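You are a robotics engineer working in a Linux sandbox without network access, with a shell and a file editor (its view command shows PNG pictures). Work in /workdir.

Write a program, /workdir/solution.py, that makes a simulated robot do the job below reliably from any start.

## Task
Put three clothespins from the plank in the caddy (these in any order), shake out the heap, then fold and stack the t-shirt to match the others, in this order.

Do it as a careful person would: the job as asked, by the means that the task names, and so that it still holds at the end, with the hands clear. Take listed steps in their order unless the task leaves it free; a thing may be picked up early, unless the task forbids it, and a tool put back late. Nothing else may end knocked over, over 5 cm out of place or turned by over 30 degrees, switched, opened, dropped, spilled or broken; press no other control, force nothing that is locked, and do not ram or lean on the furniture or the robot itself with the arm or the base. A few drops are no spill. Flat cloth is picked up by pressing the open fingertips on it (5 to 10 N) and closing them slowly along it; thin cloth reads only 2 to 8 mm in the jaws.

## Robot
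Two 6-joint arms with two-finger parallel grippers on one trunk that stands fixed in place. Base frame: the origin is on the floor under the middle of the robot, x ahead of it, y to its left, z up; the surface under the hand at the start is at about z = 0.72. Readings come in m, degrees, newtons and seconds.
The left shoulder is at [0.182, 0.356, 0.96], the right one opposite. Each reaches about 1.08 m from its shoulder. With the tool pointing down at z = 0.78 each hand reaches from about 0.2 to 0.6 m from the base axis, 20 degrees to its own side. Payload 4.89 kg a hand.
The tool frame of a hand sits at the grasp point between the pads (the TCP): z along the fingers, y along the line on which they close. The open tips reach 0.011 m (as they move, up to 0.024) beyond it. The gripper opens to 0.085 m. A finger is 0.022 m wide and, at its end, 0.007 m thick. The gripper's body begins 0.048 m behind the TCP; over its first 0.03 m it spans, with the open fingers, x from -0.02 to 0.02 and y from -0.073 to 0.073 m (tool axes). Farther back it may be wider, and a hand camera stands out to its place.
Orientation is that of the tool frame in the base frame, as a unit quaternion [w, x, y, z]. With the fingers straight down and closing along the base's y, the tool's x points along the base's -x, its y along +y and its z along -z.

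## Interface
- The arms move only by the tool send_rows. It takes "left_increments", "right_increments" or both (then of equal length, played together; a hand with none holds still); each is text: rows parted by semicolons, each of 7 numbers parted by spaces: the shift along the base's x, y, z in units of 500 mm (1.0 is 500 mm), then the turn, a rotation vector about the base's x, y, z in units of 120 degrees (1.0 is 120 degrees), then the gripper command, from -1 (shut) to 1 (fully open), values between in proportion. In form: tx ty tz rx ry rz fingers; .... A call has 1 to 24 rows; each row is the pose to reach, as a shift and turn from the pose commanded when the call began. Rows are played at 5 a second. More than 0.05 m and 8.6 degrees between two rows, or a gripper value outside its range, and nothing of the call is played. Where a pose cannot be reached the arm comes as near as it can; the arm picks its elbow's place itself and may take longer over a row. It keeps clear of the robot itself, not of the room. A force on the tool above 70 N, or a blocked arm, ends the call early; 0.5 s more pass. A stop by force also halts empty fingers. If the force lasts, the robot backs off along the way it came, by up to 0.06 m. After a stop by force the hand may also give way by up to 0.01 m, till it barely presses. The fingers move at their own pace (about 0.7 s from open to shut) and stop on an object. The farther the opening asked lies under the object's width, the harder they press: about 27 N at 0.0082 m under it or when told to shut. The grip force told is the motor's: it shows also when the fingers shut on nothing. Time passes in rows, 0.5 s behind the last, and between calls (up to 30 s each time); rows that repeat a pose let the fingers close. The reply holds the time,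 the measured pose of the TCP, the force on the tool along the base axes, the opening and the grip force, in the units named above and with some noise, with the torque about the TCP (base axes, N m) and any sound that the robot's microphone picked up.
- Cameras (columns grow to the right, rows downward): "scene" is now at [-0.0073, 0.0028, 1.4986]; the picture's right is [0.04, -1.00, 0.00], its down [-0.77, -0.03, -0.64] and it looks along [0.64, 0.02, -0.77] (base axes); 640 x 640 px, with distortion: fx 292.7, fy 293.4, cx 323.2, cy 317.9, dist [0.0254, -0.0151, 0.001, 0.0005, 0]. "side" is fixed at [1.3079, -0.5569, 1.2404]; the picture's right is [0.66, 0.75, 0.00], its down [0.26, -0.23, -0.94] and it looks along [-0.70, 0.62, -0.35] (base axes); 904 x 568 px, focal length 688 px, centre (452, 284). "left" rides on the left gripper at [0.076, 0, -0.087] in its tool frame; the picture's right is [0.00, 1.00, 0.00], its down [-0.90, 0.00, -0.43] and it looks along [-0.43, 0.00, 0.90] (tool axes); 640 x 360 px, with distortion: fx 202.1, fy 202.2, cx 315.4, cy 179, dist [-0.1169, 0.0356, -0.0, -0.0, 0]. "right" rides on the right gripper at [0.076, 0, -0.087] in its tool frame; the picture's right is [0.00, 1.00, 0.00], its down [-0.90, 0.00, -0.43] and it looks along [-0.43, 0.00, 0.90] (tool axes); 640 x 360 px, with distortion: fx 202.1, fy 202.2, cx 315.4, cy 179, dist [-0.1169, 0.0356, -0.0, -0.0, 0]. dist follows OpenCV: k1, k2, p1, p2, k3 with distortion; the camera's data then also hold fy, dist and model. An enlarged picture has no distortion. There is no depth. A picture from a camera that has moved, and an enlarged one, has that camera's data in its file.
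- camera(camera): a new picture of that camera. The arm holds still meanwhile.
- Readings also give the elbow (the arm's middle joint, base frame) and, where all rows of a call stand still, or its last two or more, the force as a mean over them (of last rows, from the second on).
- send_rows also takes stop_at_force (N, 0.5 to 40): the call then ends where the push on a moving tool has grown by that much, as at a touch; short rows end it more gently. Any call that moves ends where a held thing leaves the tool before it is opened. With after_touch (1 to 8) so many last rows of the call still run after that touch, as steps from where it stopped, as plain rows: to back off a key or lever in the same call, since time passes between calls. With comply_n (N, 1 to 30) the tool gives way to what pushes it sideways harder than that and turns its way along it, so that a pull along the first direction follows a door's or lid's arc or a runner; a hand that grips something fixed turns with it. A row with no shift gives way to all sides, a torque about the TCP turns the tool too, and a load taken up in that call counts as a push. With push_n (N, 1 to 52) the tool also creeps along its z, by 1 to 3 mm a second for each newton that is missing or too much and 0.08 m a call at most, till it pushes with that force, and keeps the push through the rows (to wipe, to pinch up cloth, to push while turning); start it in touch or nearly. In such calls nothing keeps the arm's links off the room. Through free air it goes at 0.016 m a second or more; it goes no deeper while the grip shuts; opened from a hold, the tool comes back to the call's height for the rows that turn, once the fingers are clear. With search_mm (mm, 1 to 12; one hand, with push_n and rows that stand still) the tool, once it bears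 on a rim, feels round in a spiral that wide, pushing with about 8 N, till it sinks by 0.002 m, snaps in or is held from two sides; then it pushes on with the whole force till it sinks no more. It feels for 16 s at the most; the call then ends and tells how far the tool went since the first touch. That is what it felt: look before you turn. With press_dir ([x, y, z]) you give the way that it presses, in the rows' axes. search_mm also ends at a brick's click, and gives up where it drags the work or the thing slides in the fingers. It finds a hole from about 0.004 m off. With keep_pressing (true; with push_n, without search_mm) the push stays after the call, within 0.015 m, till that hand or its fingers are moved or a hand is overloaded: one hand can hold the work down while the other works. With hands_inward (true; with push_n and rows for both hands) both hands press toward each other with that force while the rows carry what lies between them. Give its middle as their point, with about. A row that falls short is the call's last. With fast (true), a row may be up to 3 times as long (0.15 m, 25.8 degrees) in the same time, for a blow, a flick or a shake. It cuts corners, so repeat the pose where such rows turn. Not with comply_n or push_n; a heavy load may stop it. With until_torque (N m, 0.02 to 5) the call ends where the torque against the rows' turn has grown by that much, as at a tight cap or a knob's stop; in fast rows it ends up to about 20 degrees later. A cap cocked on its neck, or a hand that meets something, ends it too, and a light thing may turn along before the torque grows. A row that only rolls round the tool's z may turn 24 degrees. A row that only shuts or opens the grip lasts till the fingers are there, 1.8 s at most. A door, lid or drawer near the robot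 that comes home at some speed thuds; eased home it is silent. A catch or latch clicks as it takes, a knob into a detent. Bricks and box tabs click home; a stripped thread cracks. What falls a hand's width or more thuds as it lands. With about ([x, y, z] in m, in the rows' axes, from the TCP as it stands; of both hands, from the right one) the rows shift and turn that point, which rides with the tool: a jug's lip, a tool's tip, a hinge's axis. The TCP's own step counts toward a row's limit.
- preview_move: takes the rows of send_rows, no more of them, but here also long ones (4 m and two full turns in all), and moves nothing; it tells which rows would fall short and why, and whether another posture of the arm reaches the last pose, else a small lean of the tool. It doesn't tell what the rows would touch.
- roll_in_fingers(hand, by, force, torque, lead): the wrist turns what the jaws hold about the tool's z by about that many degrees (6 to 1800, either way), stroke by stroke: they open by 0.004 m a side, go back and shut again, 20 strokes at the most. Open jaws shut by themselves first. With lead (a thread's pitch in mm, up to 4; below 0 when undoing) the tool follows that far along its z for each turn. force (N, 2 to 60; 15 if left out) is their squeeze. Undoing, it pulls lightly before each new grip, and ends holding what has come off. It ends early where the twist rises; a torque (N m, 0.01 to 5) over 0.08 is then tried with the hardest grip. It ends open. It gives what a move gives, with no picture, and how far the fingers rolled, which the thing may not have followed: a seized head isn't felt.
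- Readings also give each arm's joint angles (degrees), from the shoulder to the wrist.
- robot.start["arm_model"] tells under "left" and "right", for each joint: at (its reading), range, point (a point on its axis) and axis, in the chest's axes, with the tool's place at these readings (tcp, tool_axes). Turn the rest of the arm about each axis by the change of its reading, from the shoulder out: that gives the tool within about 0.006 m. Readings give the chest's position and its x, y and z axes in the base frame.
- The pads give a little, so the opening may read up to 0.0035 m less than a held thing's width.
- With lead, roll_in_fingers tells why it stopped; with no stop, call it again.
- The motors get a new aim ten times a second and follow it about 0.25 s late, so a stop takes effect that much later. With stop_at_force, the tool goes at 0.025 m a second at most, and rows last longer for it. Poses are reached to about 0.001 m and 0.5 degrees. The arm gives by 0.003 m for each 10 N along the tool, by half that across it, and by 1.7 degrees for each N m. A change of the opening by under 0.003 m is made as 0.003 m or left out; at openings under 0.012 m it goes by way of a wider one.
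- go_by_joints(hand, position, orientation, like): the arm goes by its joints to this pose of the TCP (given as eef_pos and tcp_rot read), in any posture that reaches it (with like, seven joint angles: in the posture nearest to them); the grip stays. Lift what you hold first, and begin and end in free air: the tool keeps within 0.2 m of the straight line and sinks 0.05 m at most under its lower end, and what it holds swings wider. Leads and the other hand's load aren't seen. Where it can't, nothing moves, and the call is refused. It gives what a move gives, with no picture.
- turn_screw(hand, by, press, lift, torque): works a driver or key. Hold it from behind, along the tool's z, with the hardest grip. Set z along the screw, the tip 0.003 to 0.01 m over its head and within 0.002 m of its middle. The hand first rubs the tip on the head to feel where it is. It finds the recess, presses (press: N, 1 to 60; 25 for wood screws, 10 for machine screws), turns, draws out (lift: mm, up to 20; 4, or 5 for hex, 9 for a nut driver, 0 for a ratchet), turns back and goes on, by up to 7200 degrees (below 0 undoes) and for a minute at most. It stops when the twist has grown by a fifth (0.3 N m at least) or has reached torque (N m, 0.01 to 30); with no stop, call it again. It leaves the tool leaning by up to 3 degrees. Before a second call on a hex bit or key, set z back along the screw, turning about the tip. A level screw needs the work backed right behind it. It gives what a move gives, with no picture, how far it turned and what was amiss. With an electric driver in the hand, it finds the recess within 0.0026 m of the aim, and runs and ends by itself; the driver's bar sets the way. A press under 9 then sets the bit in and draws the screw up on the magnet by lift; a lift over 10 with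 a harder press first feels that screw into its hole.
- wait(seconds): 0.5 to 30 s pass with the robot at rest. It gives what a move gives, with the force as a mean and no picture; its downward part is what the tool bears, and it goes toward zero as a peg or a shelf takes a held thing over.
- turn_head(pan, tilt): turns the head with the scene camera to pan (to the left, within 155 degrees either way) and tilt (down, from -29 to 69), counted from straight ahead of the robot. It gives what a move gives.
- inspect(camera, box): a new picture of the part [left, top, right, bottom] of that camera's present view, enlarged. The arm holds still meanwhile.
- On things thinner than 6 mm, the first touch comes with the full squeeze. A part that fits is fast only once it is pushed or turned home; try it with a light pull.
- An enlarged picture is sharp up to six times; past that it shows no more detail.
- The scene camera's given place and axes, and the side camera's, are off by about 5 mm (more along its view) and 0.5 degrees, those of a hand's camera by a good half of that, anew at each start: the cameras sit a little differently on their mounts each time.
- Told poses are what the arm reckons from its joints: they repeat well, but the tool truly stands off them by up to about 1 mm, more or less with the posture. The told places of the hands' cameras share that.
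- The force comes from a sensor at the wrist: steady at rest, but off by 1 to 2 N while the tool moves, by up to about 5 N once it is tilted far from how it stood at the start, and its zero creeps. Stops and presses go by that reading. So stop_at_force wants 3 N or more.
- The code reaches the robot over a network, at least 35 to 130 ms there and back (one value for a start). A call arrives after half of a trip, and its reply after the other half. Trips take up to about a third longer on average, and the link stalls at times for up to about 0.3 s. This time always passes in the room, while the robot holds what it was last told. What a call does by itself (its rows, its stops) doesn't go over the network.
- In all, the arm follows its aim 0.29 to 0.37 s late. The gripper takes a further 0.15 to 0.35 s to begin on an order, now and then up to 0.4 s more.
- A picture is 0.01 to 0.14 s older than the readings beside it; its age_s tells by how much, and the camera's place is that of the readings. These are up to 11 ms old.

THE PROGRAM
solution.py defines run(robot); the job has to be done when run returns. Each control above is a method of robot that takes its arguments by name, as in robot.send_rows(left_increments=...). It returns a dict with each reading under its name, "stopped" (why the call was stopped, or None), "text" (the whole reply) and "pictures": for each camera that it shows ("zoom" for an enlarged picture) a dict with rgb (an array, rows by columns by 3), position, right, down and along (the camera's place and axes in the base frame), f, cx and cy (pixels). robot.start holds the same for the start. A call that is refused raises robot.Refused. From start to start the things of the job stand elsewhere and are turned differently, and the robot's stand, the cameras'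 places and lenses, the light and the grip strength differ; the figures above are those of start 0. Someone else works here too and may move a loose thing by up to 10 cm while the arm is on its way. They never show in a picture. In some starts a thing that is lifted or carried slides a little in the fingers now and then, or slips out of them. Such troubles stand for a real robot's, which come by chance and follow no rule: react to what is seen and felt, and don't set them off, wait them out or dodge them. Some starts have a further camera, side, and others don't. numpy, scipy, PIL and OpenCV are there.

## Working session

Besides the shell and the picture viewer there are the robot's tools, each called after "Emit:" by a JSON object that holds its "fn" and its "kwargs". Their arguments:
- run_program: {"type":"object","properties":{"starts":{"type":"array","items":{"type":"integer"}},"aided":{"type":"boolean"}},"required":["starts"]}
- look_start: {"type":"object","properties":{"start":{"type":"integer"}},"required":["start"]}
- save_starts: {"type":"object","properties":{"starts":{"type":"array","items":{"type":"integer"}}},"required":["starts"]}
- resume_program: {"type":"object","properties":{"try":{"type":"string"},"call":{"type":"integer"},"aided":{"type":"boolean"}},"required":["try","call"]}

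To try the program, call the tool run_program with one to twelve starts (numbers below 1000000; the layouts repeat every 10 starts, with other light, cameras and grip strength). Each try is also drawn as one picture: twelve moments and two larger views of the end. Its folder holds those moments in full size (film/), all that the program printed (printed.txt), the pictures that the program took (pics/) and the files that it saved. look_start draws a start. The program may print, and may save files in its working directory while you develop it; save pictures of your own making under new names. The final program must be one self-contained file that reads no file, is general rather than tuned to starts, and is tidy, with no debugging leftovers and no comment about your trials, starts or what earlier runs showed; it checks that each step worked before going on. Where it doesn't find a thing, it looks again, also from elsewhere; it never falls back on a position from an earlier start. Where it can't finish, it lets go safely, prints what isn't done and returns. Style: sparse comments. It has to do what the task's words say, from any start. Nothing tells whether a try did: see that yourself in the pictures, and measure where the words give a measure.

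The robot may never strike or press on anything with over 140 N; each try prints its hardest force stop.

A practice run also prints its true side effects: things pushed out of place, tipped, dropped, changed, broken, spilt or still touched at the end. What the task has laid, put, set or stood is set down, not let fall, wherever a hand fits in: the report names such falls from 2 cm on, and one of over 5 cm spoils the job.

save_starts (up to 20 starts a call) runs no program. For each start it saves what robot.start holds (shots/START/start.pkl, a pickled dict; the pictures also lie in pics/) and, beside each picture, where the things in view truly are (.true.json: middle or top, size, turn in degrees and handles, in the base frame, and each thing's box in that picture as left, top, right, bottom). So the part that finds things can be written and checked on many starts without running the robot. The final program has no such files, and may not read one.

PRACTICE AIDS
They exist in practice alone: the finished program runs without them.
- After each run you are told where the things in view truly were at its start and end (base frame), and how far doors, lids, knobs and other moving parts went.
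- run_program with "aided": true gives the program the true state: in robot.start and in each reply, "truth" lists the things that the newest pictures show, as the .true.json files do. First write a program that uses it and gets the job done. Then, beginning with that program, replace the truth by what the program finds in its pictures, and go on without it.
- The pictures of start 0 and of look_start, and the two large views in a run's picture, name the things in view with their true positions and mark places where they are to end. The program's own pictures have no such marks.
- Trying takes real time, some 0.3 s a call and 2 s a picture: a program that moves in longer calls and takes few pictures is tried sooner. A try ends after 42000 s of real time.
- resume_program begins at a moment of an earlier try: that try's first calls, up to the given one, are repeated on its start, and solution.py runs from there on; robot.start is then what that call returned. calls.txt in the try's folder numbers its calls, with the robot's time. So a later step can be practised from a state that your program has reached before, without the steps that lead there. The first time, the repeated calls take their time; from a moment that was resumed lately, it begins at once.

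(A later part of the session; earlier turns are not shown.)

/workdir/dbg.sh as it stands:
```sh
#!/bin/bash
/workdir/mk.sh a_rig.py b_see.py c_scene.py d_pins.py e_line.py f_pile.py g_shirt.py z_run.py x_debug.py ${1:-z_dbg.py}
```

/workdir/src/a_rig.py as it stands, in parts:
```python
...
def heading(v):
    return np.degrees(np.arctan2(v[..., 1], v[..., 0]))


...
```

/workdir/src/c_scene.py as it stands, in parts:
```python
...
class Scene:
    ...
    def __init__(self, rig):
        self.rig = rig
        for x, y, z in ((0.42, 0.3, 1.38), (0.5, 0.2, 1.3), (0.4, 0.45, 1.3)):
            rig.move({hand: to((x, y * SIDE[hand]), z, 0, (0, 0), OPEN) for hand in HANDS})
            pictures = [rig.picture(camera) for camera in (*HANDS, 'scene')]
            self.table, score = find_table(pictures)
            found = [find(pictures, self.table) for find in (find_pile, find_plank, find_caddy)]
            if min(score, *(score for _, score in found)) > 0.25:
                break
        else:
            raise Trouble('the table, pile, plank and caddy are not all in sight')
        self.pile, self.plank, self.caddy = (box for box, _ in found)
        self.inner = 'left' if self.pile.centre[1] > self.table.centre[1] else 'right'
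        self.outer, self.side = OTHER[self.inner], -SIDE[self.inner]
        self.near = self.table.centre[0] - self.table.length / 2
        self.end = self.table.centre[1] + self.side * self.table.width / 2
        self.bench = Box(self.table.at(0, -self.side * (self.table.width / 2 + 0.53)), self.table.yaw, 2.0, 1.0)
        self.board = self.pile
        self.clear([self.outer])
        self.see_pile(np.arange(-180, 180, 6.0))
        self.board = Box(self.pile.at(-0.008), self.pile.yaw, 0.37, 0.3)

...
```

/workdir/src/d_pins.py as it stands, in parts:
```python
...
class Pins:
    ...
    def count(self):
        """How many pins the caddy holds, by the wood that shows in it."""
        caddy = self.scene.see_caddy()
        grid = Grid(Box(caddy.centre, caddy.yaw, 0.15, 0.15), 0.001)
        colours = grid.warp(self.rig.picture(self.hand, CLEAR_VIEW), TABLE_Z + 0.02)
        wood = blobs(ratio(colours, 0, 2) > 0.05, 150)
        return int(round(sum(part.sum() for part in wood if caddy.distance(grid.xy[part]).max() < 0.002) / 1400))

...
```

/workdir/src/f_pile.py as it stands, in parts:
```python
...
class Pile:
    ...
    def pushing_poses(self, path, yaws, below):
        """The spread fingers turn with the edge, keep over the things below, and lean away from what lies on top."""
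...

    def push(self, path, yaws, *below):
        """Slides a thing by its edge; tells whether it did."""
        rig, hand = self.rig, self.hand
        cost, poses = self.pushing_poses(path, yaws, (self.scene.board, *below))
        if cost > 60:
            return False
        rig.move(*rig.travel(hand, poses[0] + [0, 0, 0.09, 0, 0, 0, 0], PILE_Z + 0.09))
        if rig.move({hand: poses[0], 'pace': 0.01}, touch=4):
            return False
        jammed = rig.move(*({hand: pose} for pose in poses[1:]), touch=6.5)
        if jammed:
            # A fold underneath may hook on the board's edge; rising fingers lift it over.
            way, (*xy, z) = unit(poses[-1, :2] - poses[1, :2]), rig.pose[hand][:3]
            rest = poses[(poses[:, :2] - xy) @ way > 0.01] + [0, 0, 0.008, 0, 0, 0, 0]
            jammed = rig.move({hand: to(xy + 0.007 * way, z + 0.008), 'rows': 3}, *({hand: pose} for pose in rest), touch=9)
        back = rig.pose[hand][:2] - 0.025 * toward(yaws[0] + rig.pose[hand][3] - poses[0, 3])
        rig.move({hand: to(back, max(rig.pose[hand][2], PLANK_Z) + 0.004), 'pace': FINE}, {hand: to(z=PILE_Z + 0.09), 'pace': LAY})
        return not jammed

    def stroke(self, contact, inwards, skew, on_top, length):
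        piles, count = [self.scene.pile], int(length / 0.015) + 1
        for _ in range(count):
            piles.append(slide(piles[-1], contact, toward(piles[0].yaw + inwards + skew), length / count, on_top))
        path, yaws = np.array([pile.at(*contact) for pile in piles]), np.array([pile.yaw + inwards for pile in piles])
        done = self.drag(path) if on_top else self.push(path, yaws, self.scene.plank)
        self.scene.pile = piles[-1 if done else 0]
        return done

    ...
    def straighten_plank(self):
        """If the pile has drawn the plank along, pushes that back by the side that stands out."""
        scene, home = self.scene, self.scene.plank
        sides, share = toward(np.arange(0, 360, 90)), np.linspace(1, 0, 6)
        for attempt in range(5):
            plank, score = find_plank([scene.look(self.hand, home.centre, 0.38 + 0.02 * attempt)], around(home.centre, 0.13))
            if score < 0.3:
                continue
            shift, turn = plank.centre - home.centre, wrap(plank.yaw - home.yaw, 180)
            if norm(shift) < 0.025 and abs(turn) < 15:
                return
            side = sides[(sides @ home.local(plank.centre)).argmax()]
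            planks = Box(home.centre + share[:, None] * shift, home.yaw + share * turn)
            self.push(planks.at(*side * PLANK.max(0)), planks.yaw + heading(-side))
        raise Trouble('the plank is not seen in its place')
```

```bash
cd /workdir; cat src/d_pins.py; cat mock4.py; ls shots runs
```

```text
def pin_templates(cell, side=(0.0, 0.0)):
    """A pin lying flat and one on its edge: dark in its gaps, round it and on the side that the camera sees."""
    cells = square_cells(0.063, cell)
    top = inward(PIN, cells) + 0.0005
    flank = np.max([inward(PIN, cells - share * np.array(side)) for share in (0.5, 1)], 0) > 0
    ahead, aside = cells[..., 0], np.abs(cells[..., 1])
    gaps = (aside < 0.2 * (-0.01 - ahead)) | (aside + 0.7 * np.abs(ahead - 0.023) < 0.003)
    shadow = np.where(top < 0, np.maximum(flank, 0.8 * over(1 + top / 0.009)), 0)
    near, templates = top > -0.016, []
    for dark in (np.maximum(shadow, 0.8 * gaps * (top > 0)), shadow):
        centred = near * (dark - dark[near].mean())
        templates.append(np.float32(centred / over(centred).sum()))
    return templates


def darkness(colours, cell):
    grey = cv2.GaussianBlur(colours[..., :2].mean(-1), (0, 0), 0.5)
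    usual = cv2.medianBlur(grey.astype(np.uint8), int(0.05 / cell) | 1) + 1.0
    return np.clip(1 - grey / usual, -0.05, 0.25)


def pin_shadows(scene, grid, pictures, z):
    """Darkness on the bare wood, as a mean of the pictures that see it."""
    total, count = 0, 0
    for picture in pictures:
        colours = grid.warp(picture, z)
        hidden = (redness(colours) > 0.6) | (blueness(colours) > 0.5) | (colours[..., 0] < 0.6 * np.percentile(colours[..., 0], 85))
        clear = ~morph(morph(hidden, cv2.MORPH_OPEN, 0.025 / grid.cell), cv2.MORPH_DILATE, 0.02 / grid.cell)
        total, count = total + darkness(colours, grid.cell) * clear, count + clear
    wood = (scene.table.distance(grid.xy) < -0.012) & (scene.board.distance(grid.xy) > 0.025) & (scene.caddy.distance(grid.xy) > 0.008)
    return total / np.maximum(count, 1) * wood * np.where(np.abs(scene.plank.distance(grid.xy) - 0.002) < 0.004, 0.5, 1)


def find_pins(scene, pictures, area, most):
    """What looks most like pins in the area, the clearest first."""
    grid = Grid(area, 0.002, 0.06)
    dark, (flat, on_edge) = pin_shadows(scene, grid, pictures, TABLE_Z + 0.022), pin_templates(grid.cell)
    bias, pins = -9.0 * (area.distance(grid.xy) > 0), []
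    for _ in range(most):
        pin, score = max(grid.match([(dark, flat)], np.arange(0, 360, 10), bias),
                         grid.match([(dark, on_edge)], np.arange(0, 180, 10), bias), key=lambda found: found[1])
        if score < 0.045:
            break
        pins.append(Box(pin.centre, pin.yaw, *np.ptp(PIN, axis=0)))
        dark[pins[-1].distance(grid.xy) < 0.01] = 0
    return pins


def on_plank(scene, pin):
    return scene.plank.distance(pin.at(np.linspace(-0.036, 0.036, 7))).min() < -0.002


def fit_pin(scene, picture, pin):
    """A pin's exact place in a close picture, and how sure that is."""
    raised = 1 if scene.plank.distance(pin.centre) < 0 else 0.65 * on_plank(scene, pin)
    top = TABLE_Z + PIN_HEIGHT + raised * (PLANK_Z - TABLE_Z)
    camera = np.array(picture['position'])
    side = pin.local(camera[:2]) * PIN_HEIGHT / (camera[2] - top)
    grid = Grid(around(pin.centre, 0.085), 0.001)
    dark, bias = pin_shadows(scene, grid, [picture], top), -9.0 * (norm(grid.xy - pin.centre) > 0.02)
    found, score = max((grid.match([(dark, template)], pin.yaw + turn + np.arange(-12, 13, 3), bias)
                        for turn, sign in ((0, 1), (180, -1)) for template in pin_templates(grid.cell, sign * side)),
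                       key=lambda fit: fit[1])
    return Box(found.centre, found.yaw, pin.length, pin.width), score


class Pins:
    """Gathers the pins into the caddy, and moves the caddy."""

    def __init__(self, rig, scene):
        self.rig, self.scene, self.hand = rig, scene, scene.inner
        self.loose, self.lane_yaw = [], None

    def search(self, wide):
        """Looks over the plank and round it; a wide search has other views and takes in more of the table."""
        scene, hand = self.scene, self.hand
        spots = [(-0.24, 0.0), (0.0, 0.0), (0.17, 0.0)] if wide < 2 else list(itertools.product((-0.3, -0.05, 0.17), (0.2, -0.1)))
        yaw, pictures = 0 if wide == 1 else 90 * SIDE[hand], []
        for x, y in spots:
            xy = np.array([np.clip(scene.plank.centre[0] + x, scene.near + 0.1, scene.near + 0.72), scene.plank.centre[1] + scene.side * y])
            pictures.append(scene.look(hand, xy, 0.4, yaw, box=CLEAR_VIEW))
        plank, score = find_plank(pictures[1:2] if wide < 2 else pictures[2:4], around(scene.plank.centre, 0.12))
        if score > 0.35:
            scene.plank = plank
        area = Box((scene.table.centre[0], scene.plank.centre[1]), 0.0, scene.table.length, 0.9 if wide == 2 else 0.56)
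        self.loose = find_pins(scene, pictures, area, 5 + wide)

    def grip_for(self, pin):
        """The hand's pose for a pin, and how far along the hand's x the pin's middle will then lie."""
        scene, hand = self.scene, self.hand
        flip, skew, pitch, roll, shift, offset = combinations(
            (0, 180), (0, 15, -15, 30, -30, 45, -45), (0, 12, 22, 30, 36, -12, -22, -32, -42, -50, -57), (0, 10, -10),
            (0, 0.012, -0.012, 0.022, -0.022), (0, 0.005, -0.005))
        yaw = natural_yaw(hand, pin.yaw + flip + skew, pin.centre)
        grip = Box(pin.at(shift), yaw)
        grip.centre = grip.at(0, offset)
        gap = (pin.width + 0.022 * np.abs(sine(skew))) / sine(90 - skew) + 0.022
        fingers = np.array([grip.at(ahead, side * (gap / 2 + out)) for ahead in (-0.011, 0.011) for side in (1, -1) for out in (0, 0.008)])
        room = scene.plank.distance(fingers).min(0)
        cost = 0.6 * np.abs(skew) + 0.5 * np.abs(pitch) + 2 * np.abs(roll) + 500 * np.abs(shift) + 800 * np.abs(offset)
        if on_plank(scene, pin):
            level = np.where((room > 0.006) & (scene.plank.distance(pin.centre) > 0), TABLE_Z + 0.007, PLANK_Z)
        else:
            level, cost = TABLE_Z, cost + 5000 * over(0.007 - room)
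        for other in [scene.board, scene.caddy] + [p for p in self.loose if norm(p.centre - pin.centre) > 0.018]:
            cost += 3000 * over(0.006 - other.distance(fingers).min(0))
        z = level + 0.001 + 0.011 * np.abs(sine(pitch)) + (gap / 2 + 0.007) * np.abs(sine(roll)) / 2
        poses = to(grip.centre, z, yaw, grip.along * pitch[:, None] + grip.across * roll[:, None], gap)
        best = (cost + scene.clash(hand, poses)).argmin()
        return poses[best], -shift[best] * np.sign(toward(yaw[best]) @ pin.along)

    def draw_clear(self, pin):
        """Draws a pin that lies too close to something away from it, with the fingertips on its top."""
        rig, scene, hand = self.rig, self.scene, self.hand
        ends = pin.centre + 0.02 * toward(np.arange(0, 360, 30))
        room = [thing.distance(ends) for thing in (scene.plank, scene.board, scene.caddy)] + [-scene.table.distance(ends) - 0.03]
        end = ends[np.min(room, 0).argmax()]
        rig.move(*rig.travel(hand, to(pin.centre, TABLE_Z + 0.04, gap=0), TABLE_Z + 0.05))
        if not rig.move({hand: to(z=TABLE_Z + 0.008), 'pace': 0.008}, touch=3):
            return pin
        rig.move({hand: to(), 'rows': 3}, {hand: to(end), 'pace': 0.004}, press=4)
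        return Box(end, pin.yaw, pin.length, pin.width)

    def pick(self, pin):
        """Looks close and takes the pin; gives where its middle is in the hand, or None."""
        rig, scene, hand = self.rig, self.scene, self.hand
        for aside in (0, 0.003, -0.003):
            picture = scene.look(hand, pin.centre, 0.24, box=CLEAR_VIEW)
            pin, score = fit_pin(scene, picture, pin)
            if score < 0.095:
                return None
            pose, middle = self.grip_for(pin)
            pose[:2] += aside * toward(pose[3] + 90)
            above = pose.copy()
            above[2] += 0.03
            rig.move(*rig.travel(hand, above))
            touched = rig.move({hand: pose, 'pace': 0.01}, touch=4)
            blocked = touched and rig.pose[hand][2] > pose[2] + 0.006
            if not blocked:
                rig.move({hand: to(z=max(pose[2], rig.pose[hand][2] + 0.003 * touched), gap=pose[6])},
                         {hand: to(gap=0.022)}, {hand: to(gap=0), 'rows': 3})
                if 0.009 < rig.gap(hand) < 0.026:
                    return middle
            rig.move({hand: to(gap=pose[6])}, {hand: to(z=above[2]), 'pace': FINE})
            if blocked and score > 0.12 and scene.plank.distance(pin.centre) > 0.004:
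                pin = self.draw_clear(pin)
        return None

    def place(self, middle, lane):
        """Sets the held pin down on the caddy's floor."""
        rig, scene, hand = self.rig, self.scene, self.hand
        pitch = rig.pose[hand][4:6] @ toward(rig.pose[hand][3])
        for attempt in range(3):
            if self.lane_yaw is None:
                self.lane_yaw = scene.caddy.yaw
                self.lane_yaw += 90 * (abs(wrap(self.lane_yaw - heading(scene.caddy.centre - AXIS[hand]), 180)) > 45)
            caddy = scene.see_caddy(yaw=rig.nearest_yaw(hand, self.lane_yaw, scene.caddy.centre), gap=0)
            if not rig.holds(hand):
                raise Trouble('the pin has slipped')
            self.lane_yaw += wrap(caddy.yaw - self.lane_yaw, 90)
            yaw, lean = rig.nearest_yaw(hand, self.lane_yaw, caddy.centre), np.clip(pitch, -28, 28)
            xy = Box(caddy.centre, self.lane_yaw).at(0, lane * (1 - attempt / 2)) - middle * toward(yaw)
            floor = TABLE_Z + 0.005 + 0.011 * abs(sine(lean))
            rig.move(*rig.travel(hand, to(xy, CADDY_Z + 0.03, yaw, lean * toward(yaw))))
            rig.move({hand: to(z=floor), 'pace': 0.01}, touch=4)
            if rig.pose[hand][2] < floor + 0.028:
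                break
        rig.move({hand: to(gap=0.029), 'rows': 3}, {hand: to(z=CADDY_Z + 0.04), 'pace': 0.015})

    def count(self):
        """How many pins the caddy holds, by the wood that shows in it."""
        caddy = self.scene.see_caddy()
        grid = Grid(Box(caddy.centre, caddy.yaw, 0.15, 0.15), 0.001)
        colours = grid.warp(self.rig.picture(self.hand, CLEAR_VIEW), TABLE_Z + 0.02)
        wood = blobs(ratio(colours, 0, 2) > 0.05, 150)
        return int(round(sum(part.sum() for part in wood if caddy.distance(grid.xy[part]).max() < 0.002) / 1400))

    def gather(self, inside=0):
        rig, hand, searches = self.rig, self.hand, 0
        while inside < 3:
            if not self.loose:
                if searches == 6:
                    raise Trouble('only %d pins are in the caddy' % inside)
                self.search(searches % 3)
                searches += 1
                continue
            try:
                middle = self.pick(self.loose.pop(0))
                if middle is None:
                    continue
                self.place(middle, (0.027, -0.027, 0)[inside])
            except Trouble:
                rig.move({hand: to(gap=0.04)})
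                self.loose = []
            inside = self.count()
        self.loose = []

    def way_for_caddy(self, start, end):
        """A point to pass on the way that keeps the caddy clear of the pile, the pins and the table's edge."""
        scene = self.scene
        via = Grid(scene.table, 0.03).xy.reshape(-1, 2)
        share = np.linspace(0.15, 1, 8)[:, None, None]
        path = np.concatenate([start + share * (via - start), end + share * (via - end)])
        cost = norm(via - start) + norm(via - end) + 20 * over(scene.table.distance(path) + 0.08).sum(0)
        cost += 20 * over(0.29 - reach(self.hand, path)).sum(0) + 20 * over(0.11 - scene.pile.distance(path)).sum(0)
        for pin in self.loose:
            cost += (10 if on_plank(scene, pin) else 1) * over(0.1 - pin.distance(path)).sum(0)
        return via[cost.argmin()]

    def move_caddy(self, end, pace):
        """Carries the caddy by a wall, just off the table and without turning it."""
        rig, scene, hand = self.rig, self.scene, self.hand
        for _ in range(5):
            caddy = scene.see_caddy()
            if norm(caddy.centre - end) < 0.02:
                return
            wall, flip = combinations(caddy.yaw + np.arange(0, 360, 90), (90, -90))
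            offset = 0.0655 * toward(wall)
            yaw = natural_yaw(hand, wall + flip, caddy.centre + offset)
            poses, ends = (to(xy + offset, CADDY_Z - 0.018, yaw, (0, 0), 0.04) for xy in (caddy.centre, end))
            cost = scene.clash(hand, poses, caddy=0) + scene.clash(hand, ends, caddy=0)
            for thing in self.loose + [scene.plank, scene.pile]:
                cost += 500 * over(0.05 - thing.distance(poses[:, :2]))
            pose, offset = poses[cost.argmin()], offset[cost.argmin()]
            try:
                rig.move(*rig.travel(hand, to(pose[:2], CADDY_Z + 0.025, pose[3], (0, 0), 0.04)))
                if not rig.move({hand: pose, 'pace': 0.01}, touch=4):
                    rig.move({hand: to(gap=0.014), 'rows': 2}, {hand: to(gap=0), 'rows': 4})
                if rig.holds(hand):
                    rig.move({hand: to(z=pose[2] + 0.024), 'pace': 0.01},
                             {hand: to(self.way_for_caddy(caddy.centre, end) + offset), 'pace': pace}, {hand: to(end + offset), 'pace': pace})
                    rig.move({hand: to(z=pose[2] - 0.012), 'pace': 0.005}, touch=3)
            except Trouble:
                pass
            scene.caddy = Box(rig.pose[hand][:2] - offset, caddy.yaw, caddy.length, caddy.width)
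            rig.move({hand: to(gap=0.03), 'rows': 3}, {hand: to(z=CADDY_Z + 0.04), 'pace': 0.015})
        raise Trouble('the caddy does not get to its place')

    def parking_place(self, work):
        """A place for the caddy at the pile's end of the table, out of the way of the pile's place of work."""
        scene = self.scene
        xy = np.vstack([Grid(scene.table, 0.02).xy.reshape(-1, 2), scene.caddy.centre])
        span = reach(self.hand, xy)
        way = norm(xy - scene.caddy.centre)
        cost = scene.side * xy[:, 1] + 0.1 * way + 0.15 * (way > 0)
        cost += 10 * (over(scene.table.distance(xy) + 0.105) + over(0.19 - scene.bench.distance(xy)) + over(0.33 - span) + over(span - 0.88))
        for thing, room in [(scene.board, 0.12), (scene.plank, 0.11), (work, 0.135)] + [(pin, 0.13) for pin in self.loose]:
            cost += 10 * over(room - thing.distance(xy))
        return xy[cost.argmin()]


import sys,os; sys.path.insert(0,'/workdir')
import t4,mock,numpy as np
def go(k):
    m=mock.load(); R=mock.Mock(k); K=t4.known(k); B=m.Box; st={'stage':'heap','poly':np.array(t4.L[k][0])+m.toward(np.arange(0,360,40))*.14,'chest':None}; plans={}
    def init(s,rig):
        s.__dict__.update({n:B(v.centre,v.yaw,v.length,v.width) if hasattr(v,'yaw') else v for n,v in K.__dict__.items()}); s.rig=rig; s.clear(m.HANDS)
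    m.Scene.__init__=init
    def see_pile(s,*a,**k): s.look(s.inner,s.pile.centre,.44); return s.pile
    def see_caddy(s,**k): s.look(s.inner,s.caddy.centre,.2); return s.caddy
    m.Scene.see_pile,m.Scene.see_caddy=see_pile,see_caddy
    m.Pins.search=m.Pins.gather=lambda s,*a:None; m.Pins.count=lambda s:3
    mv=m.Rig.move
    def move(s,*L,**kw):
        o=mv(s,*L,**kw); return o or (R.tag=='drag' and 'touch' in kw)
    m.Rig.move=move
    def see(sh,pictures,z=0):
        S,rig=sh.scene,sh.rig; c=m.Cloth.__new__(m.Cloth); c.grid=g=sh.grid; s=R.tag; pose=rig.pose; pl=st['poly']; c.chest=st['chest']
        if s=='hang_up' and rig.holds(S.outer):
            w=m.unit(pose[S.outer][4:6]); e=pose[S.outer][:2]; pl=np.array([e-.47*w,e-.2*w+.08*m.left_of(w),e-.2*w-.08*m.left_of(w)])
        if s=='open_diagonal':
            a=pose[S.inner][:2]; pl=np.array([a,a+[0,S.side*.7],a+[.44,S.side*.3]]); c.chest=B(a,0.) if k%2 else None
        c.mask=m.inward(pl,g.xy)>0; c.points=g.xy[c.mask]; return c
    m.Shirt.see=see
    for cls,n in [(m.Shirt,n) for n in ('hang_up','open_diagonal','fold_across','spread','stack')]+[(m.Pile,'drag'),(m.Pile,'push'),(m.Pins,'move_caddy')]:
        def mk(f,n):
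            def g(*a): R.tag=n; return f(*a)
            return g
        setattr(cls,n,mk(getattr(cls,n),n))
    lay=m.Shirt.lay
    def lay_(s,plans,shape=None,jaw=None):
        o=lay(s,plans,shape,jaw)
        if o and shape is not None:
            f=min((p[3] for p in plans),key=lambda f:m.norm(f.at(.13 if shape is m.SHIRT else .02)-s.spot)); st.update(poly=f.at(*shape.T),chest=f); R.tag='flat'
        return o
    m.Shirt.lay=lay_
    ta=m.Hands.tauten; m.Hands.tauten=lambda s,line,z,most: ta(s,line,z,.7 if most>.72 else .5)
    m.run(R)
os.makedirs('/tmp/mock',exist_ok=True); os.chdir('/tmp/mock')
for k in sys.argv[1:]:
    os.system('rm -f /tmp/mock/*'); print('start',k); go(int(k)); os.system("grep -c '^< best_stroke' log.txt; grep -A30 Traceback log.txt")
runs:
002_start0
003_start0
004_start0
004_start1
004_start3
004_start7
005_start0
005_start1
005_start2
005_start3
005_start4
005_start5
005_start6
005_start7
005_start8
005_start9
006_start0
006_start3
006_start7
006_start8
006_start9
007_start1
007_start9
008_start8
009_start1
009_start9
010_start8
011_start8
012_start1
012_start9
013_start0
013_start1
013_start13
013_start16
013_start2
013_start3
013_start4
013_start5
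013_start6
013_start7
013_start8
013_start9
014_start8
015_start0
015_start1
015_start2
015_start3
015_start4
015_start5
015_start6
015_start7
015_start8
015_start9
016_start0
016_start1
016_start13
016_start16
016_start2
016_start3
016_start4
016_start5
016_start6
016_start7
016_start8
016_start9
017_start20
017_start21
017_start22
017_start23
017_start24
017_start25
017_start26
017_start27
017_start28
017_start29
017_start32
017_start36
018_start36
019_start36
020_start21
020_start30
020_start31
020_start33
020_start35
020_start38
020_start42
020_start46
021_start40
021_start43
021_start44
021_start45
021_start47
021_start48
021_start52
021_start56
022_start48
023_start100
023_start101
023_start102
023_start103
023_start104
023_start105
023_start106
023_start107
023_start108
023_start109
024_start109
025_start50
025_start53
025_start54
025_start55
025_start58
025_start68
025_start78
025_start88

shots:
0
1
10
11
12
13
14
15
16
17
18
19
2
3
4
5
6
7
8
9
```

```bash
cd /workdir; mkdir -p old/src7; cp src/*.py old/src7/; python - <<'E'
import re
def sub(f,a,b):
    s=open('src/'+f).read(); assert s.count(a)==1,(f,a,s.count(a)); open('src/'+f,'w').write(s.replace(a,b))
sub('c_scene.py',"for x, y, z in ((0.42, 0.3, 1.38), (0.5, 0.2, 1.3), (0.4, 0.45, 1.3)):","for x, y, z, least in ((0.42, 0.3, 1.38, 0.2), (0.5, 0.2, 1.3, 0.14), (0.4, 0.45, 1.3, 0.08)):")
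sub('c_scene.py',"if min(score, *(score for _, score in found)) > 0.25:","if score > least and all(fit > least + 0.05 for _, fit in found):")
sub('f_pile.py','''    def push(self, path, yaws, *below):
        """Slides a thing by its edge; tells whether it did."""
        rig, hand = self.rig, self.hand
        cost, poses = self.pushing_poses(path, yaws, (self.scene.board, *below))''','''    def push(self, path, yaws, pile=True):
        """Slides the pile, or else the plank, by its edge; tells whether it did."""
        rig, scene, hand = self.rig, self.scene, self.hand
        cost, poses = self.pushing_poses(path, yaws, [scene.board] + [scene.plank] * pile)''')
sub('f_pile.py',"poses[1:]), touch=6.5)\n        if jammed:","poses[1:]), touch=6.5 if pile else 11)\n        if jammed and pile:")
sub('f_pile.py',"self.push(path, yaws, self.scene.plank)","self.push(path, yaws)")
sub('f_pile.py',"planks.yaw + heading(-side))","planks.yaw + heading(-side), pile=False)")
E
grep -h "^= find_table\|^= find_plank" runs/025_start*/log.txt | head -40; sed -i 's/c.mask=m.inward(pl,g.xy)>0;/c.inked=0.001*(k%2); c.mask=m.inward(pl,g.xy)>0;/' mock4.py; ./dbg.sh; time python mock4.py 0 8 3 2>&1 | tail -30
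```

```text
= find_plank (Box([0.848 0.412] 0.0 0.320 0.150), 0.718)
= find_plank (Box([0.857 0.416] 0.0 0.320 0.150), 0.803)
= find_plank (Box([0.858 0.368] 15.0 0.320 0.150), 0.776)
= find_plank (Box([0.854 0.375] 13.5 0.320 0.150), 0.776)
= find_plank (Box([0.851 0.387] 12.0 0.320 0.150), 0.778)
= find_plank (Box([0.849 0.405] 9.0 0.320 0.150), 0.767)
= find_plank (Box([ 0.548 -0.513] -2.2 0.320 0.150), 0.606)
= find_plank (Box([ 0.546 -0.521] 0.0 0.320 0.150), 0.744)
= find_plank (Box([ 0.545 -0.52 ] 0.0 0.320 0.150), 0.822)
= find_plank (Box([ 0.544 -0.521] 0.0 0.320 0.150), 0.785)
= find_plank (Box([0.854 0.291] -3.8 0.320 0.150), 0.530)
= find_plank (Box([0.861 0.296] -3.8 0.320 0.150), 0.663)
= find_plank (Box([0.861 0.296] -3.8 0.320 0.150), 0.833)
= find_plank (Box([0.86  0.294] -3.8 0.320 0.150), 0.788)
= find_plank (Box([0.841 0.375] -2.2 0.320 0.150), 0.497)
= find_plank (Box([0.846 0.38 ] -1.5 0.320 0.150), 0.672)
= find_plank (Box([0.849 0.383] -0.8 0.320 0.150), 0.757)
= find_plank (Box([0.826 0.403] -6.0 0.320 0.150), 0.674)
= find_plank (Box([0.837 0.416] -6.0 0.320 0.150), 0.807)
= find_plank (Box([0.838 0.406] -3.8 0.320 0.150), 0.802)
= find_plank (Box([0.83  0.414] -6.0 0.320 0.150), 0.553)
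= find_plank (Box([0.832 0.416] -6.0 0.320 0.150), 0.571)
= find_plank (Box([0.828 0.422] -6.0 0.320 0.150), 0.784)
= find_plank (Box([0.836 0.423] -6.0 0.320 0.150), 0.753)
= find_plank (Box([0.83  0.412] -6.8 0.320 0.150), 0.657)
= find_plank (Box([0.835 0.418] -6.0 0.320 0.150), 0.805)
= find_plank (Box([0.836 0.413] -6.0 0.320 0.150), 0.801)
= find_plank (Box([0.826 0.413] -6.8 0.320 0.150), 0.588)
= find_plank (Box([0.828 0.412] -6.8 0.320 0.150), 0.596)
= find_plank (Box([0.826 0.415] -6.8 0.320 0.150), 0.580)
0
0
0
start 0
Not done: folding and stacking the shirt (the shirt lies untidily on the pile)
time 654.8000000000001 calls 452
start 8
Not done: folding and stacking the shirt (the shirt lies untidily on the pile)
time 647.4999999999997 calls 451
start 3
        call 76 stack {'mast left': (0.08)}
        call 77 stack {'mast left': (0.08)}
        call 172 stack {'mast left': (0.08)}
        call 173 stack {'mast left': (0.08)}
        call 268 stack {'mast left': (0.08)}
        call 269 stack {'mast left': (0.08)}
Not done: folding and stacking the shirt (the shirt lies untidily on the pile)
time 661.1999999999998 calls 461
real	2m13.317s
user	1m55.608s
sys	0m5.229s
```

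```bash
cd /workdir; sed -i 's/^CAP=400/CAP=330/; s/for j in ((0,2,3,4,5) if st\[.tag.\]==.stack. else (0,2)):/for j in ((0,3,5) if st["tag"]=="stack" else (0,)):/' src/z_dbg.py; grep -n "CAP=\|for j in" src/z_dbg.py; ./dbg.sh; python mock4.py 5 2>&1 | tail -5; grep -n "mast" mock.py | head
```

```text
1:CAP=330
33:            for j in ((0,3,5) if st["tag"]=="stack" else (0,)):
0
start 5
Not done: folding and stacking the shirt (the shirt lies untidily on the pile); putting the plank back (the plank is not seen in its place)
time 626.9999999999995 calls 412
39:                mast=np.hypot(L[h][:,0],L[h][:,1])-L[h][:,3]
40:                if mast.min()<.08: msg['mast '+h]=round(mast.min(),2)
```

Emit:
{"fn": "run_program", "kwargs": {"starts": [110,111,112,113,114,115,116,117,118,119,120,128]}}

```text
start 110: the program ran to its end; ended at 533 s after 241 calls; force stops 0; side effects: none; picture: runs/026_start110/film.png
truly, at the start (base frame, m): clothespin middle [0.734, 0.301, 0.728], turned -76.0 degrees; peg tub top [0.521, 0.262, 0.724], turned -140.0 degrees; clothespin middle [0.834, 0.469, 0.742], turned -104.0 degrees; clothespin middle [0.934, 0.444, 0.742], turned 33.0 degrees; orange t-shirt middle [0.668, -0.204, 0.764], its own corners (two of the hem, then the upper outer ends) [[0.751, -0.159, 0.724], [0.666, -0.226, 0.722], [0.692, -0.054, 0.732], [0.755, -0.232, 0.721]], the middle of its top edge [0.554, -0.218, 0.724], 12% lying open; caddy middle [0.521, 0.262, 0.742], turned -140.0 degrees; plank middle [0.855, 0.42, 0.727], turned 90.0 degrees
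truly, at the end (base frame, m): clothespin middle [0.491, 0.286, 0.732], turned 40.0 degrees; peg tub top [0.511, 0.262, 0.724], turned -140.0 degrees; clothespin middle [0.53, 0.24, 0.732], turned 41.0 degrees; clothespin middle [0.507, 0.261, 0.732], turned -139.0 degrees; orange t-shirt middle [0.957, 0.698, 0.784], its own corners (two of the hem, then the upper outer ends) [[0.83, 0.642, 0.775], [0.818, 0.744, 0.774], [0.906, 0.666, 0.778], [0.914, 0.74, 0.774]], the middle of its top edge [0.765, 0.689, 0.775], 30% lying open
The pins are in the caddy and the shirt is on its pile.
time 533.2 calls 241

start 111: the program ran to its end; ended at 449 s after 219 calls; force stops 0; side effects: none; picture: runs/026_start111/film.png
truly, at the start (base frame, m): clothespin middle [0.789, 0.293, 0.742], turned 89.0 degrees; peg tub top [0.489, 0.235, 0.724], turned 23.0 degrees; clothespin middle [0.968, 0.325, 0.728], turned -77.0 degrees; clothespin middle [0.875, 0.389, 0.729], turned 176.0 degrees; orange t-shirt middle [0.589, -0.317, 0.764], its own corners (two of the hem, then the upper outer ends) [[0.677, -0.282, 0.724], [0.585, -0.339, 0.722], [0.628, -0.171, 0.732], [0.673, -0.354, 0.721]], the middle of its top edge [0.474, -0.32, 0.724], 12% lying open; plank middle [0.759, 0.293, 0.727], turned 89.0 degrees; folded orange t-shirt middle [0.838, 0.592, 0.763], turned 90.0 degrees; folded orange t-shirt middle [0.821, 0.601, 0.743], turned 87.0 degrees; caddy middle [0.489, 0.235, 0.742], turned 23.0 degrees; shirt board middle [0.83, 0.596, 0.727], turned 88.0 degrees
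truly, at the end (base frame, m): clothespin middle [0.463, 0.256, 0.732], turned 23.0 degrees; peg tub top [0.477, 0.228, 0.724], turned 22.0 degrees; clothespin middle [0.49, 0.202, 0.733], turned -158.0 degrees; clothespin middle [0.483, 0.231, 0.732], turned 23.0 degrees; orange t-shirt middle [0.855, 0.585, 0.786], its own corners (two of the hem, then the upper outer ends) [[0.73, 0.573, 0.775], [0.715, 0.655, 0.777], [0.785, 0.548, 0.788], [0.819, 0.609, 0.774]], the middle of its top edge [0.671, 0.577, 0.775], 29% lying open
The pins are in the caddy and the shirt is on its pile.
time 449.4 calls 219

start 112: the program ran to its end; ended at 427 s after 211 calls; force stops 0; side effects: none; picture: runs/026_start112/film.png
truly, at the start (base frame, m): clothespin middle [0.796, -0.028, 0.742], turned 90.0 degrees; peg tub top [0.593, -0.027, 0.736], turned 172.0 degrees; clothespin middle [0.953, -0.016, 0.736], turned -4.0 degrees; clothespin middle [0.693, -0.163, 0.728], turned -152.0 degrees; orange t-shirt middle [0.626, -0.714, 0.764], its own corners (two of the hem, then the upper outer ends) [[0.72, -0.718, 0.724], [0.613, -0.731, 0.722], [0.723, -0.597, 0.732], [0.686, -0.782, 0.721]], the middle of its top edge [0.521, -0.667, 0.724], 12% lying open; routing template middle [0.57, 0.61, 0.909], turned -90.0 degrees; painted trim middle [0.72, 0.61, 0.909], turned -90.0 degrees
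truly, at the end (base frame, m): clothespin middle [0.588, -0.057, 0.743], turned 175.0 degrees; peg tub top [0.59, -0.024, 0.735], turned 171.0 degrees; clothespin middle [0.593, 0.003, 0.744], turned 169.0 degrees; clothespin middle [0.577, -0.026, 0.742], turned -9.0 degrees; orange t-shirt middle [0.852, 0.285, 0.785], its own corners (two of the hem, then the upper outer ends) [[0.725, 0.244, 0.775], [0.691, 0.356, 0.783], [0.789, 0.255, 0.786], [0.819, 0.324, 0.774]], the middle of its top edge [0.678, 0.26, 0.777], 30% lying open; routing template middle [0.57, 0.61, 0.909], turned -90.0 degrees
The pins are in the caddy and the shirt is on its pile.
time 427.3 calls 211

start 113: the program ran to its end; ended at 445 s after 214 calls; force stops 0; side effects: none; picture: runs/026_start113/film.png
truly, at the start (base frame, m): clothespin middle [0.579, -0.501, 0.742], turned 66.0 degrees; peg tub top [0.655, -0.36, 0.724], turned -108.0 degrees; clothespin middle [0.528, -0.391, 0.728], turned 105.0 degrees; clothespin middle [0.716, -0.582, 0.739], turned -31.0 degrees; orange t-shirt middle [0.785, 0.112, 0.764], its own corners (two of the hem, then the upper outer ends) [[0.697, 0.078, 0.724], [0.789, 0.134, 0.722], [0.744, -0.034, 0.732], [0.702, 0.15, 0.721]], the middle of its top edge [0.9, 0.113, 0.724], 12% lying open; plank middle [0.545, -0.52, 0.727], turned -90.0 degrees; folded orange t-shirt middle [0.508, -0.81, 0.763], turned -87.0 degrees; caddy middle [0.655, -0.36, 0.742], turned -108.0 degrees; folded orange t-shirt middle [0.525, -0.814, 0.743], turned -89.0 degrees; shirt board middle [0.516, -0.813, 0.727], turned -88.0 degrees
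truly, at the end (base frame, m): clothespin middle [0.639, -0.379, 0.732], turned 162.0 degrees; peg tub top [0.655, -0.356, 0.724], turned -108.0 degrees; clothespin middle [0.656, -0.336, 0.732], turned -21.0 degrees; clothespin middle [0.647, -0.355, 0.732], turned 162.0 degrees; orange t-shirt middle [0.485, -0.812, 0.785], its own corners (two of the hem, then the upper outer ends) [[0.601, -0.779, 0.779], [0.614, -0.865, 0.783], [0.563, -0.76, 0.788], [0.532, -0.866, 0.774]], the middle of its top edge [0.674, -0.773, 0.775], 30% lying open
The pins are in the caddy and the shirt is on its pile.
time 445.4 calls 214

start 114: the program ran to its end; ended at 451 s after 213 calls; force stops 0; side effects: none; picture: runs/026_start114/film.png
truly, at the start (base frame, m): clothespin middle [0.657, 0.379, 0.728], turned 98.0 degrees; peg tub top [0.762, 0.198, 0.734], turned 64.0 degrees; clothespin middle [1.083, 0.337, 0.728], turned 11.0 degrees; clothespin middle [0.89, 0.293, 0.742], turned 86.0 degrees; orange t-shirt middle [0.687, -0.353, 0.764], its own corners (two of the hem, then the upper outer ends) [[0.781, -0.362, 0.724], [0.673, -0.37, 0.722], [0.789, -0.241, 0.732], [0.743, -0.424, 0.721]], the middle of its top edge [0.584, -0.302, 0.724], 12% lying open; caddy middle [0.762, 0.195, 0.753], turned 64.0 degrees; plank middle [0.86, 0.295, 0.727], turned 86.0 degrees
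truly, at the end (base frame, m): clothespin middle [0.725, 0.202, 0.743], turned 64.0 degrees; peg tub top [0.752, 0.185, 0.733], turned 64.0 degrees; clothespin middle [0.777, 0.168, 0.74], turned 64.0 degrees; clothespin middle [0.753, 0.189, 0.742], turned -116.0 degrees; orange t-shirt middle [0.939, 0.584, 0.784], its own corners (two of the hem, then the upper outer ends) [[0.813, 0.536, 0.786], [0.808, 0.621, 0.775], [0.878, 0.546, 0.778], [0.897, 0.63, 0.774]], the middle of its top edge [0.748, 0.571, 0.775], 30% lying open
The pins are in the caddy and the shirt is on its pile.
time 450.6 calls 213

start 115: the program ran to its end; ended at 444 s after 222 calls; force stops 0; side effects: none; picture: runs/026_start115/film.png
truly, at the start (base frame, m): clothespin middle [1.087, 0.194, 0.728], turned 175.0 degrees; peg tub top [0.701, 0.302, 0.737], turned 126.0 degrees; clothespin middle [0.873, 0.238, 0.728], turned -36.0 degrees; clothespin middle [0.88, 0.38, 0.742], turned 89.0 degrees; orange t-shirt middle [0.586, -0.268, 0.764], its own corners (two of the hem, then the upper outer ends) [[0.679, -0.284, 0.724], [0.571, -0.284, 0.722], [0.697, -0.164, 0.732], [0.637, -0.344, 0.721]], the middle of its top edge [0.487, -0.209, 0.724], 12% lying open; caddy middle [0.701, 0.299, 0.755], turned 126.0 degrees; plank middle [0.85, 0.38, 0.727], turned 89.0 degrees
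truly, at the end (base frame, m): clothespin middle [0.692, 0.322, 0.748], turned 33.0 degrees; peg tub top [0.706, 0.306, 0.738], turned 124.0 degrees; clothespin middle [0.718, 0.282, 0.742], turned 34.0 degrees; clothespin middle [0.702, 0.302, 0.745], turned -147.0 degrees; orange t-shirt middle [0.952, 0.611, 0.784], its own corners (two of the hem, then the upper outer ends) [[0.821, 0.606, 0.775], [0.812, 0.678, 0.774], [0.911, 0.579, 0.79], [0.902, 0.657, 0.774]], the middle of its top edge [0.77, 0.624, 0.775], 30% lying open
The pins are in the caddy and the shirt is on its pile.
time 444.4 calls 222

start 116: the program ran to its end; ended at 465 s after 220 calls; force stops 0; side effects: none; picture: runs/026_start116/film.png
truly, at the start (base frame, m): clothespin middle [0.311, -0.368, 0.728], turned 148.0 degrees; peg tub top [0.835, -0.808, 0.724], turned 100.0 degrees; clothespin middle [0.326, -0.452, 0.728], turned 164.0 degrees; clothespin middle [0.551, -0.615, 0.742], turned -89.0 degrees; orange t-shirt middle [0.784, 0.017, 0.764], its own corners (two of the hem, then the upper outer ends) [[0.692, 0.039, 0.724], [0.8, 0.032, 0.722], [0.668, -0.08, 0.732], [0.738, 0.095, 0.721]], the middle of its top edge [0.879, -0.048, 0.724], 12% lying open; plank middle [0.581, -0.614, 0.727], turned -89.0 degrees
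truly, at the end (base frame, m): clothespin middle [0.82, -0.768, 0.732], turned -167.0 degrees; peg tub top [0.828, -0.794, 0.724], turned 100.0 degrees; clothespin middle [0.829, -0.825, 0.732], turned 8.0 degrees; clothespin middle [0.824, -0.798, 0.732], turned -168.0 degrees; orange t-shirt middle [0.445, -0.867, 0.784], its own corners (two of the hem, then the upper outer ends) [[0.587, -0.83, 0.778], [0.582, -0.905, 0.775], [0.487, -0.805, 0.774], [0.489, -0.899, 0.783]], the middle of its top edge [0.629, -0.868, 0.775], 30% lying open
The pins are in the caddy and the shirt is on its pile.
time 465.1 calls 220

start 117: the program ran to its end; ended at 451 s after 195 calls; force stops 0; side effects: none; picture: runs/026_start117/film.png
truly, at the start (base frame, m): clothespin middle [0.631, 0.135, 0.728], turned 63.0 degrees; peg tub top [0.48, 0.06, 0.724], turned -13.0 degrees; clothespin middle [1.026, 0.162, 0.728], turned 109.0 degrees; clothespin middle [0.831, 0.126, 0.742], turned 75.0 degrees; orange t-shirt middle [0.627, -0.485, 0.764], its own corners (two of the hem, then the upper outer ends) [[0.721, -0.486, 0.724], [0.615, -0.503, 0.722], [0.719, -0.365, 0.732], [0.69, -0.551, 0.721]], the middle of its top edge [0.52, -0.443, 0.724], 12% lying open; routing template middle [0.57, 0.81, 0.909], turned -90.0 degrees
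truly, at the end (base frame, m): clothespin middle [0.444, 0.438, 0.732], turned -11.0 degrees; peg tub top [0.45, 0.468, 0.724], turned -13.0 degrees; clothespin middle [0.455, 0.497, 0.732], turned -15.0 degrees; clothespin middle [0.449, 0.467, 0.732], turned 165.0 degrees; orange t-shirt middle [0.528, -0.328, 0.734], its own corners (two of the hem, then the upper outer ends) [[0.414, -0.519, 0.722], [0.727, -0.375, 0.733], [0.436, -0.067, 0.725], [0.589, -0.551, 0.734]], the middle of its top edge [0.357, -0.36, 0.722], 46% lying open
Not done: out of time
time 450.9 calls 195

start 118: the program ran to its end; ended at 541 s after 299 calls; force stops 0; side effects: crew pile was pushed out of place; picture: runs/026_start118/film.png
truly, at the start (base frame, m): clothespin middle [1.018, 0.379, 0.729], turned -94.0 degrees; peg tub top [0.458, 0.45, 0.724], turned -15.0 degrees; clothespin middle [0.862, 0.458, 0.742], turned 105.0 degrees; clothespin middle [0.888, 0.24, 0.728], turned -157.0 degrees; orange t-shirt middle [0.693, -0.237, 0.764], its own corners (two of the hem, then the upper outer ends) [[0.788, -0.236, 0.724], [0.681, -0.256, 0.722], [0.783, -0.115, 0.732], [0.757, -0.302, 0.721]], the middle of its top edge [0.586, -0.198, 0.724], 12% lying open; caddy middle [0.458, 0.45, 0.742], turned -15.0 degrees; plank middle [0.834, 0.417, 0.727], turned 84.0 degrees
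truly, at the end (base frame, m): clothespin middle [0.426, 0.455, 0.732], turned -104.0 degrees; peg tub top [0.455, 0.449, 0.724], turned -15.0 degrees; clothespin middle [0.486, 0.441, 0.732], turned -106.0 degrees; clothespin middle [0.456, 0.449, 0.733], turned -105.0 degrees; orange t-shirt middle [0.947, 0.581, 0.784], its own corners (two of the hem, then the upper outer ends) [[0.834, 0.548, 0.775], [0.825, 0.658, 0.788], [0.869, 0.552, 0.78], [0.901, 0.622, 0.774]], the middle of its top edge [0.766, 0.544, 0.775], 30% lying open
Not done: folding and stacking the shirt (the pile is not in sight); putting the pile back (the pile is not in sight)
time 540.7 calls 299

start 119: the program ran to its end; ended at 541 s after 256 calls; force stops 0; side effects: none; picture: runs/026_start119/film.png
truly, at the start (base frame, m): clothespin middle [0.997, 0.338, 0.728], turned -7.0 degrees; peg tub top [0.617, 0.221, 0.734], turned -69.0 degrees; clothespin middle [0.846, 0.253, 0.742], turned -74.0 degrees; clothespin middle [0.794, 0.314, 0.742], turned 83.0 degrees; orange t-shirt middle [0.596, -0.39, 0.764], its own corners (two of the hem, then the upper outer ends) [[0.691, -0.389, 0.724], [0.584, -0.409, 0.722], [0.686, -0.268, 0.732], [0.66, -0.455, 0.721]], the middle of its top edge [0.489, -0.351, 0.724], 12% lying open; caddy middle [0.617, 0.219, 0.752], turned -69.0 degrees; plank middle [0.764, 0.318, 0.727], turned 83.0 degrees; folded orange t-shirt middle [0.812, 0.601, 0.763], turned 98.0 degrees
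truly, at the end (base frame, m): clothespin middle [0.459, 0.64, 0.732], turned 10.0 degrees; peg tub top [0.465, 0.611, 0.724], turned -80.0 degrees; clothespin middle [0.464, 0.579, 0.732], turned 10.0 degrees; clothespin middle [0.463, 0.61, 0.732], turned 10.0 degrees; orange t-shirt middle [0.571, -0.16, 0.769], its own corners (two of the hem, then the upper outer ends) [[0.555, -0.137, 0.721], [0.548, -0.188, 0.721], [0.519, -0.21, 0.746], [0.619, -0.101, 0.721]], the middle of its top edge [0.637, -0.173, 0.78], 11% lying open
Not done: out of time
time 541.2 calls 256

start 120: the program ran to its end; ended at 446 s after 212 calls; force stops 0; side effects: crew pile tipped; crew pile was pushed out of place; tub board was pushed out of place; crew pile was pushed out of place; picture: runs/026_start120/film.png
truly, at the start (base frame, m): clothespin middle [0.734, 0.301, 0.728], turned -76.0 degrees; peg tub top [0.521, 0.262, 0.724], turned -140.0 degrees; clothespin middle [0.834, 0.469, 0.742], turned -104.0 degrees; clothespin middle [0.934, 0.444, 0.742], turned 33.0 degrees; orange t-shirt middle [0.668, -0.204, 0.764], its own corners (two of the hem, then the upper outer ends) [[0.751, -0.159, 0.724], [0.666, -0.226, 0.722], [0.692, -0.054, 0.732], [0.755, -0.232, 0.721]], the middle of its top edge [0.554, -0.218, 0.724], 12% lying open; plank middle [0.855, 0.42, 0.727], turned 90.0 degrees; caddy middle [0.521, 0.262, 0.742], turned -140.0 degrees
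truly, at the end (base frame, m): clothespin middle [0.499, 0.746, 0.732], turned 40.0 degrees; peg tub top [0.518, 0.723, 0.724], turned -140.0 degrees; clothespin middle [0.538, 0.698, 0.732], turned 40.0 degrees; clothespin middle [0.517, 0.721, 0.732], turned -140.0 degrees; orange t-shirt middle [0.692, -0.083, 0.729], its own corners (two of the hem, then the upper outer ends) [[0.749, -0.326, 0.722], [0.512, -0.005, 0.721], [0.446, 0.013, 0.721], [0.871, -0.275, 0.722]], the middle of its top edge [0.577, -0.247, 0.722], 51% lying open
Not done: out of time
time 446.4 calls 212

start 128: the program ran to its end; ended at 465 s after 229 calls; force stops 0; side effects: none; picture: runs/026_start128/film.png
truly, at the start (base frame, m): clothespin middle [1.018, 0.379, 0.729], turned -94.0 degrees; peg tub top [0.458, 0.45, 0.724], turned -15.0 degrees; clothespin middle [0.862, 0.458, 0.742], turned 105.0 degrees; clothespin middle [0.888, 0.24, 0.728], turned -157.0 degrees; orange t-shirt middle [0.693, -0.237, 0.764], its own corners (two of the hem, then the upper outer ends) [[0.788, -0.236, 0.724], [0.681, -0.256, 0.722], [0.783, -0.115, 0.732], [0.757, -0.302, 0.721]], the middle of its top edge [0.586, -0.198, 0.724], 12% lying open; caddy middle [0.458, 0.45, 0.742], turned -15.0 degrees
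truly, at the end (base frame, m): clothespin middle [0.426, 0.457, 0.732], turned -105.0 degrees; peg tub top [0.452, 0.449, 0.724], turned -15.0 degrees; clothespin middle [0.483, 0.435, 0.733], turned 75.0 degrees; clothespin middle [0.455, 0.446, 0.732], turned -105.0 degrees; orange t-shirt middle [0.928, 0.706, 0.785], its own corners (two of the hem, then the upper outer ends) [[0.819, 0.704, 0.778], [0.784, 0.771, 0.774], [0.888, 0.67, 0.785], [0.869, 0.745, 0.774]], the middle of its top edge [0.741, 0.703, 0.775], 30% lying open
The pins are in the caddy and the shirt is on its pile.
time 464.6 calls 229
```

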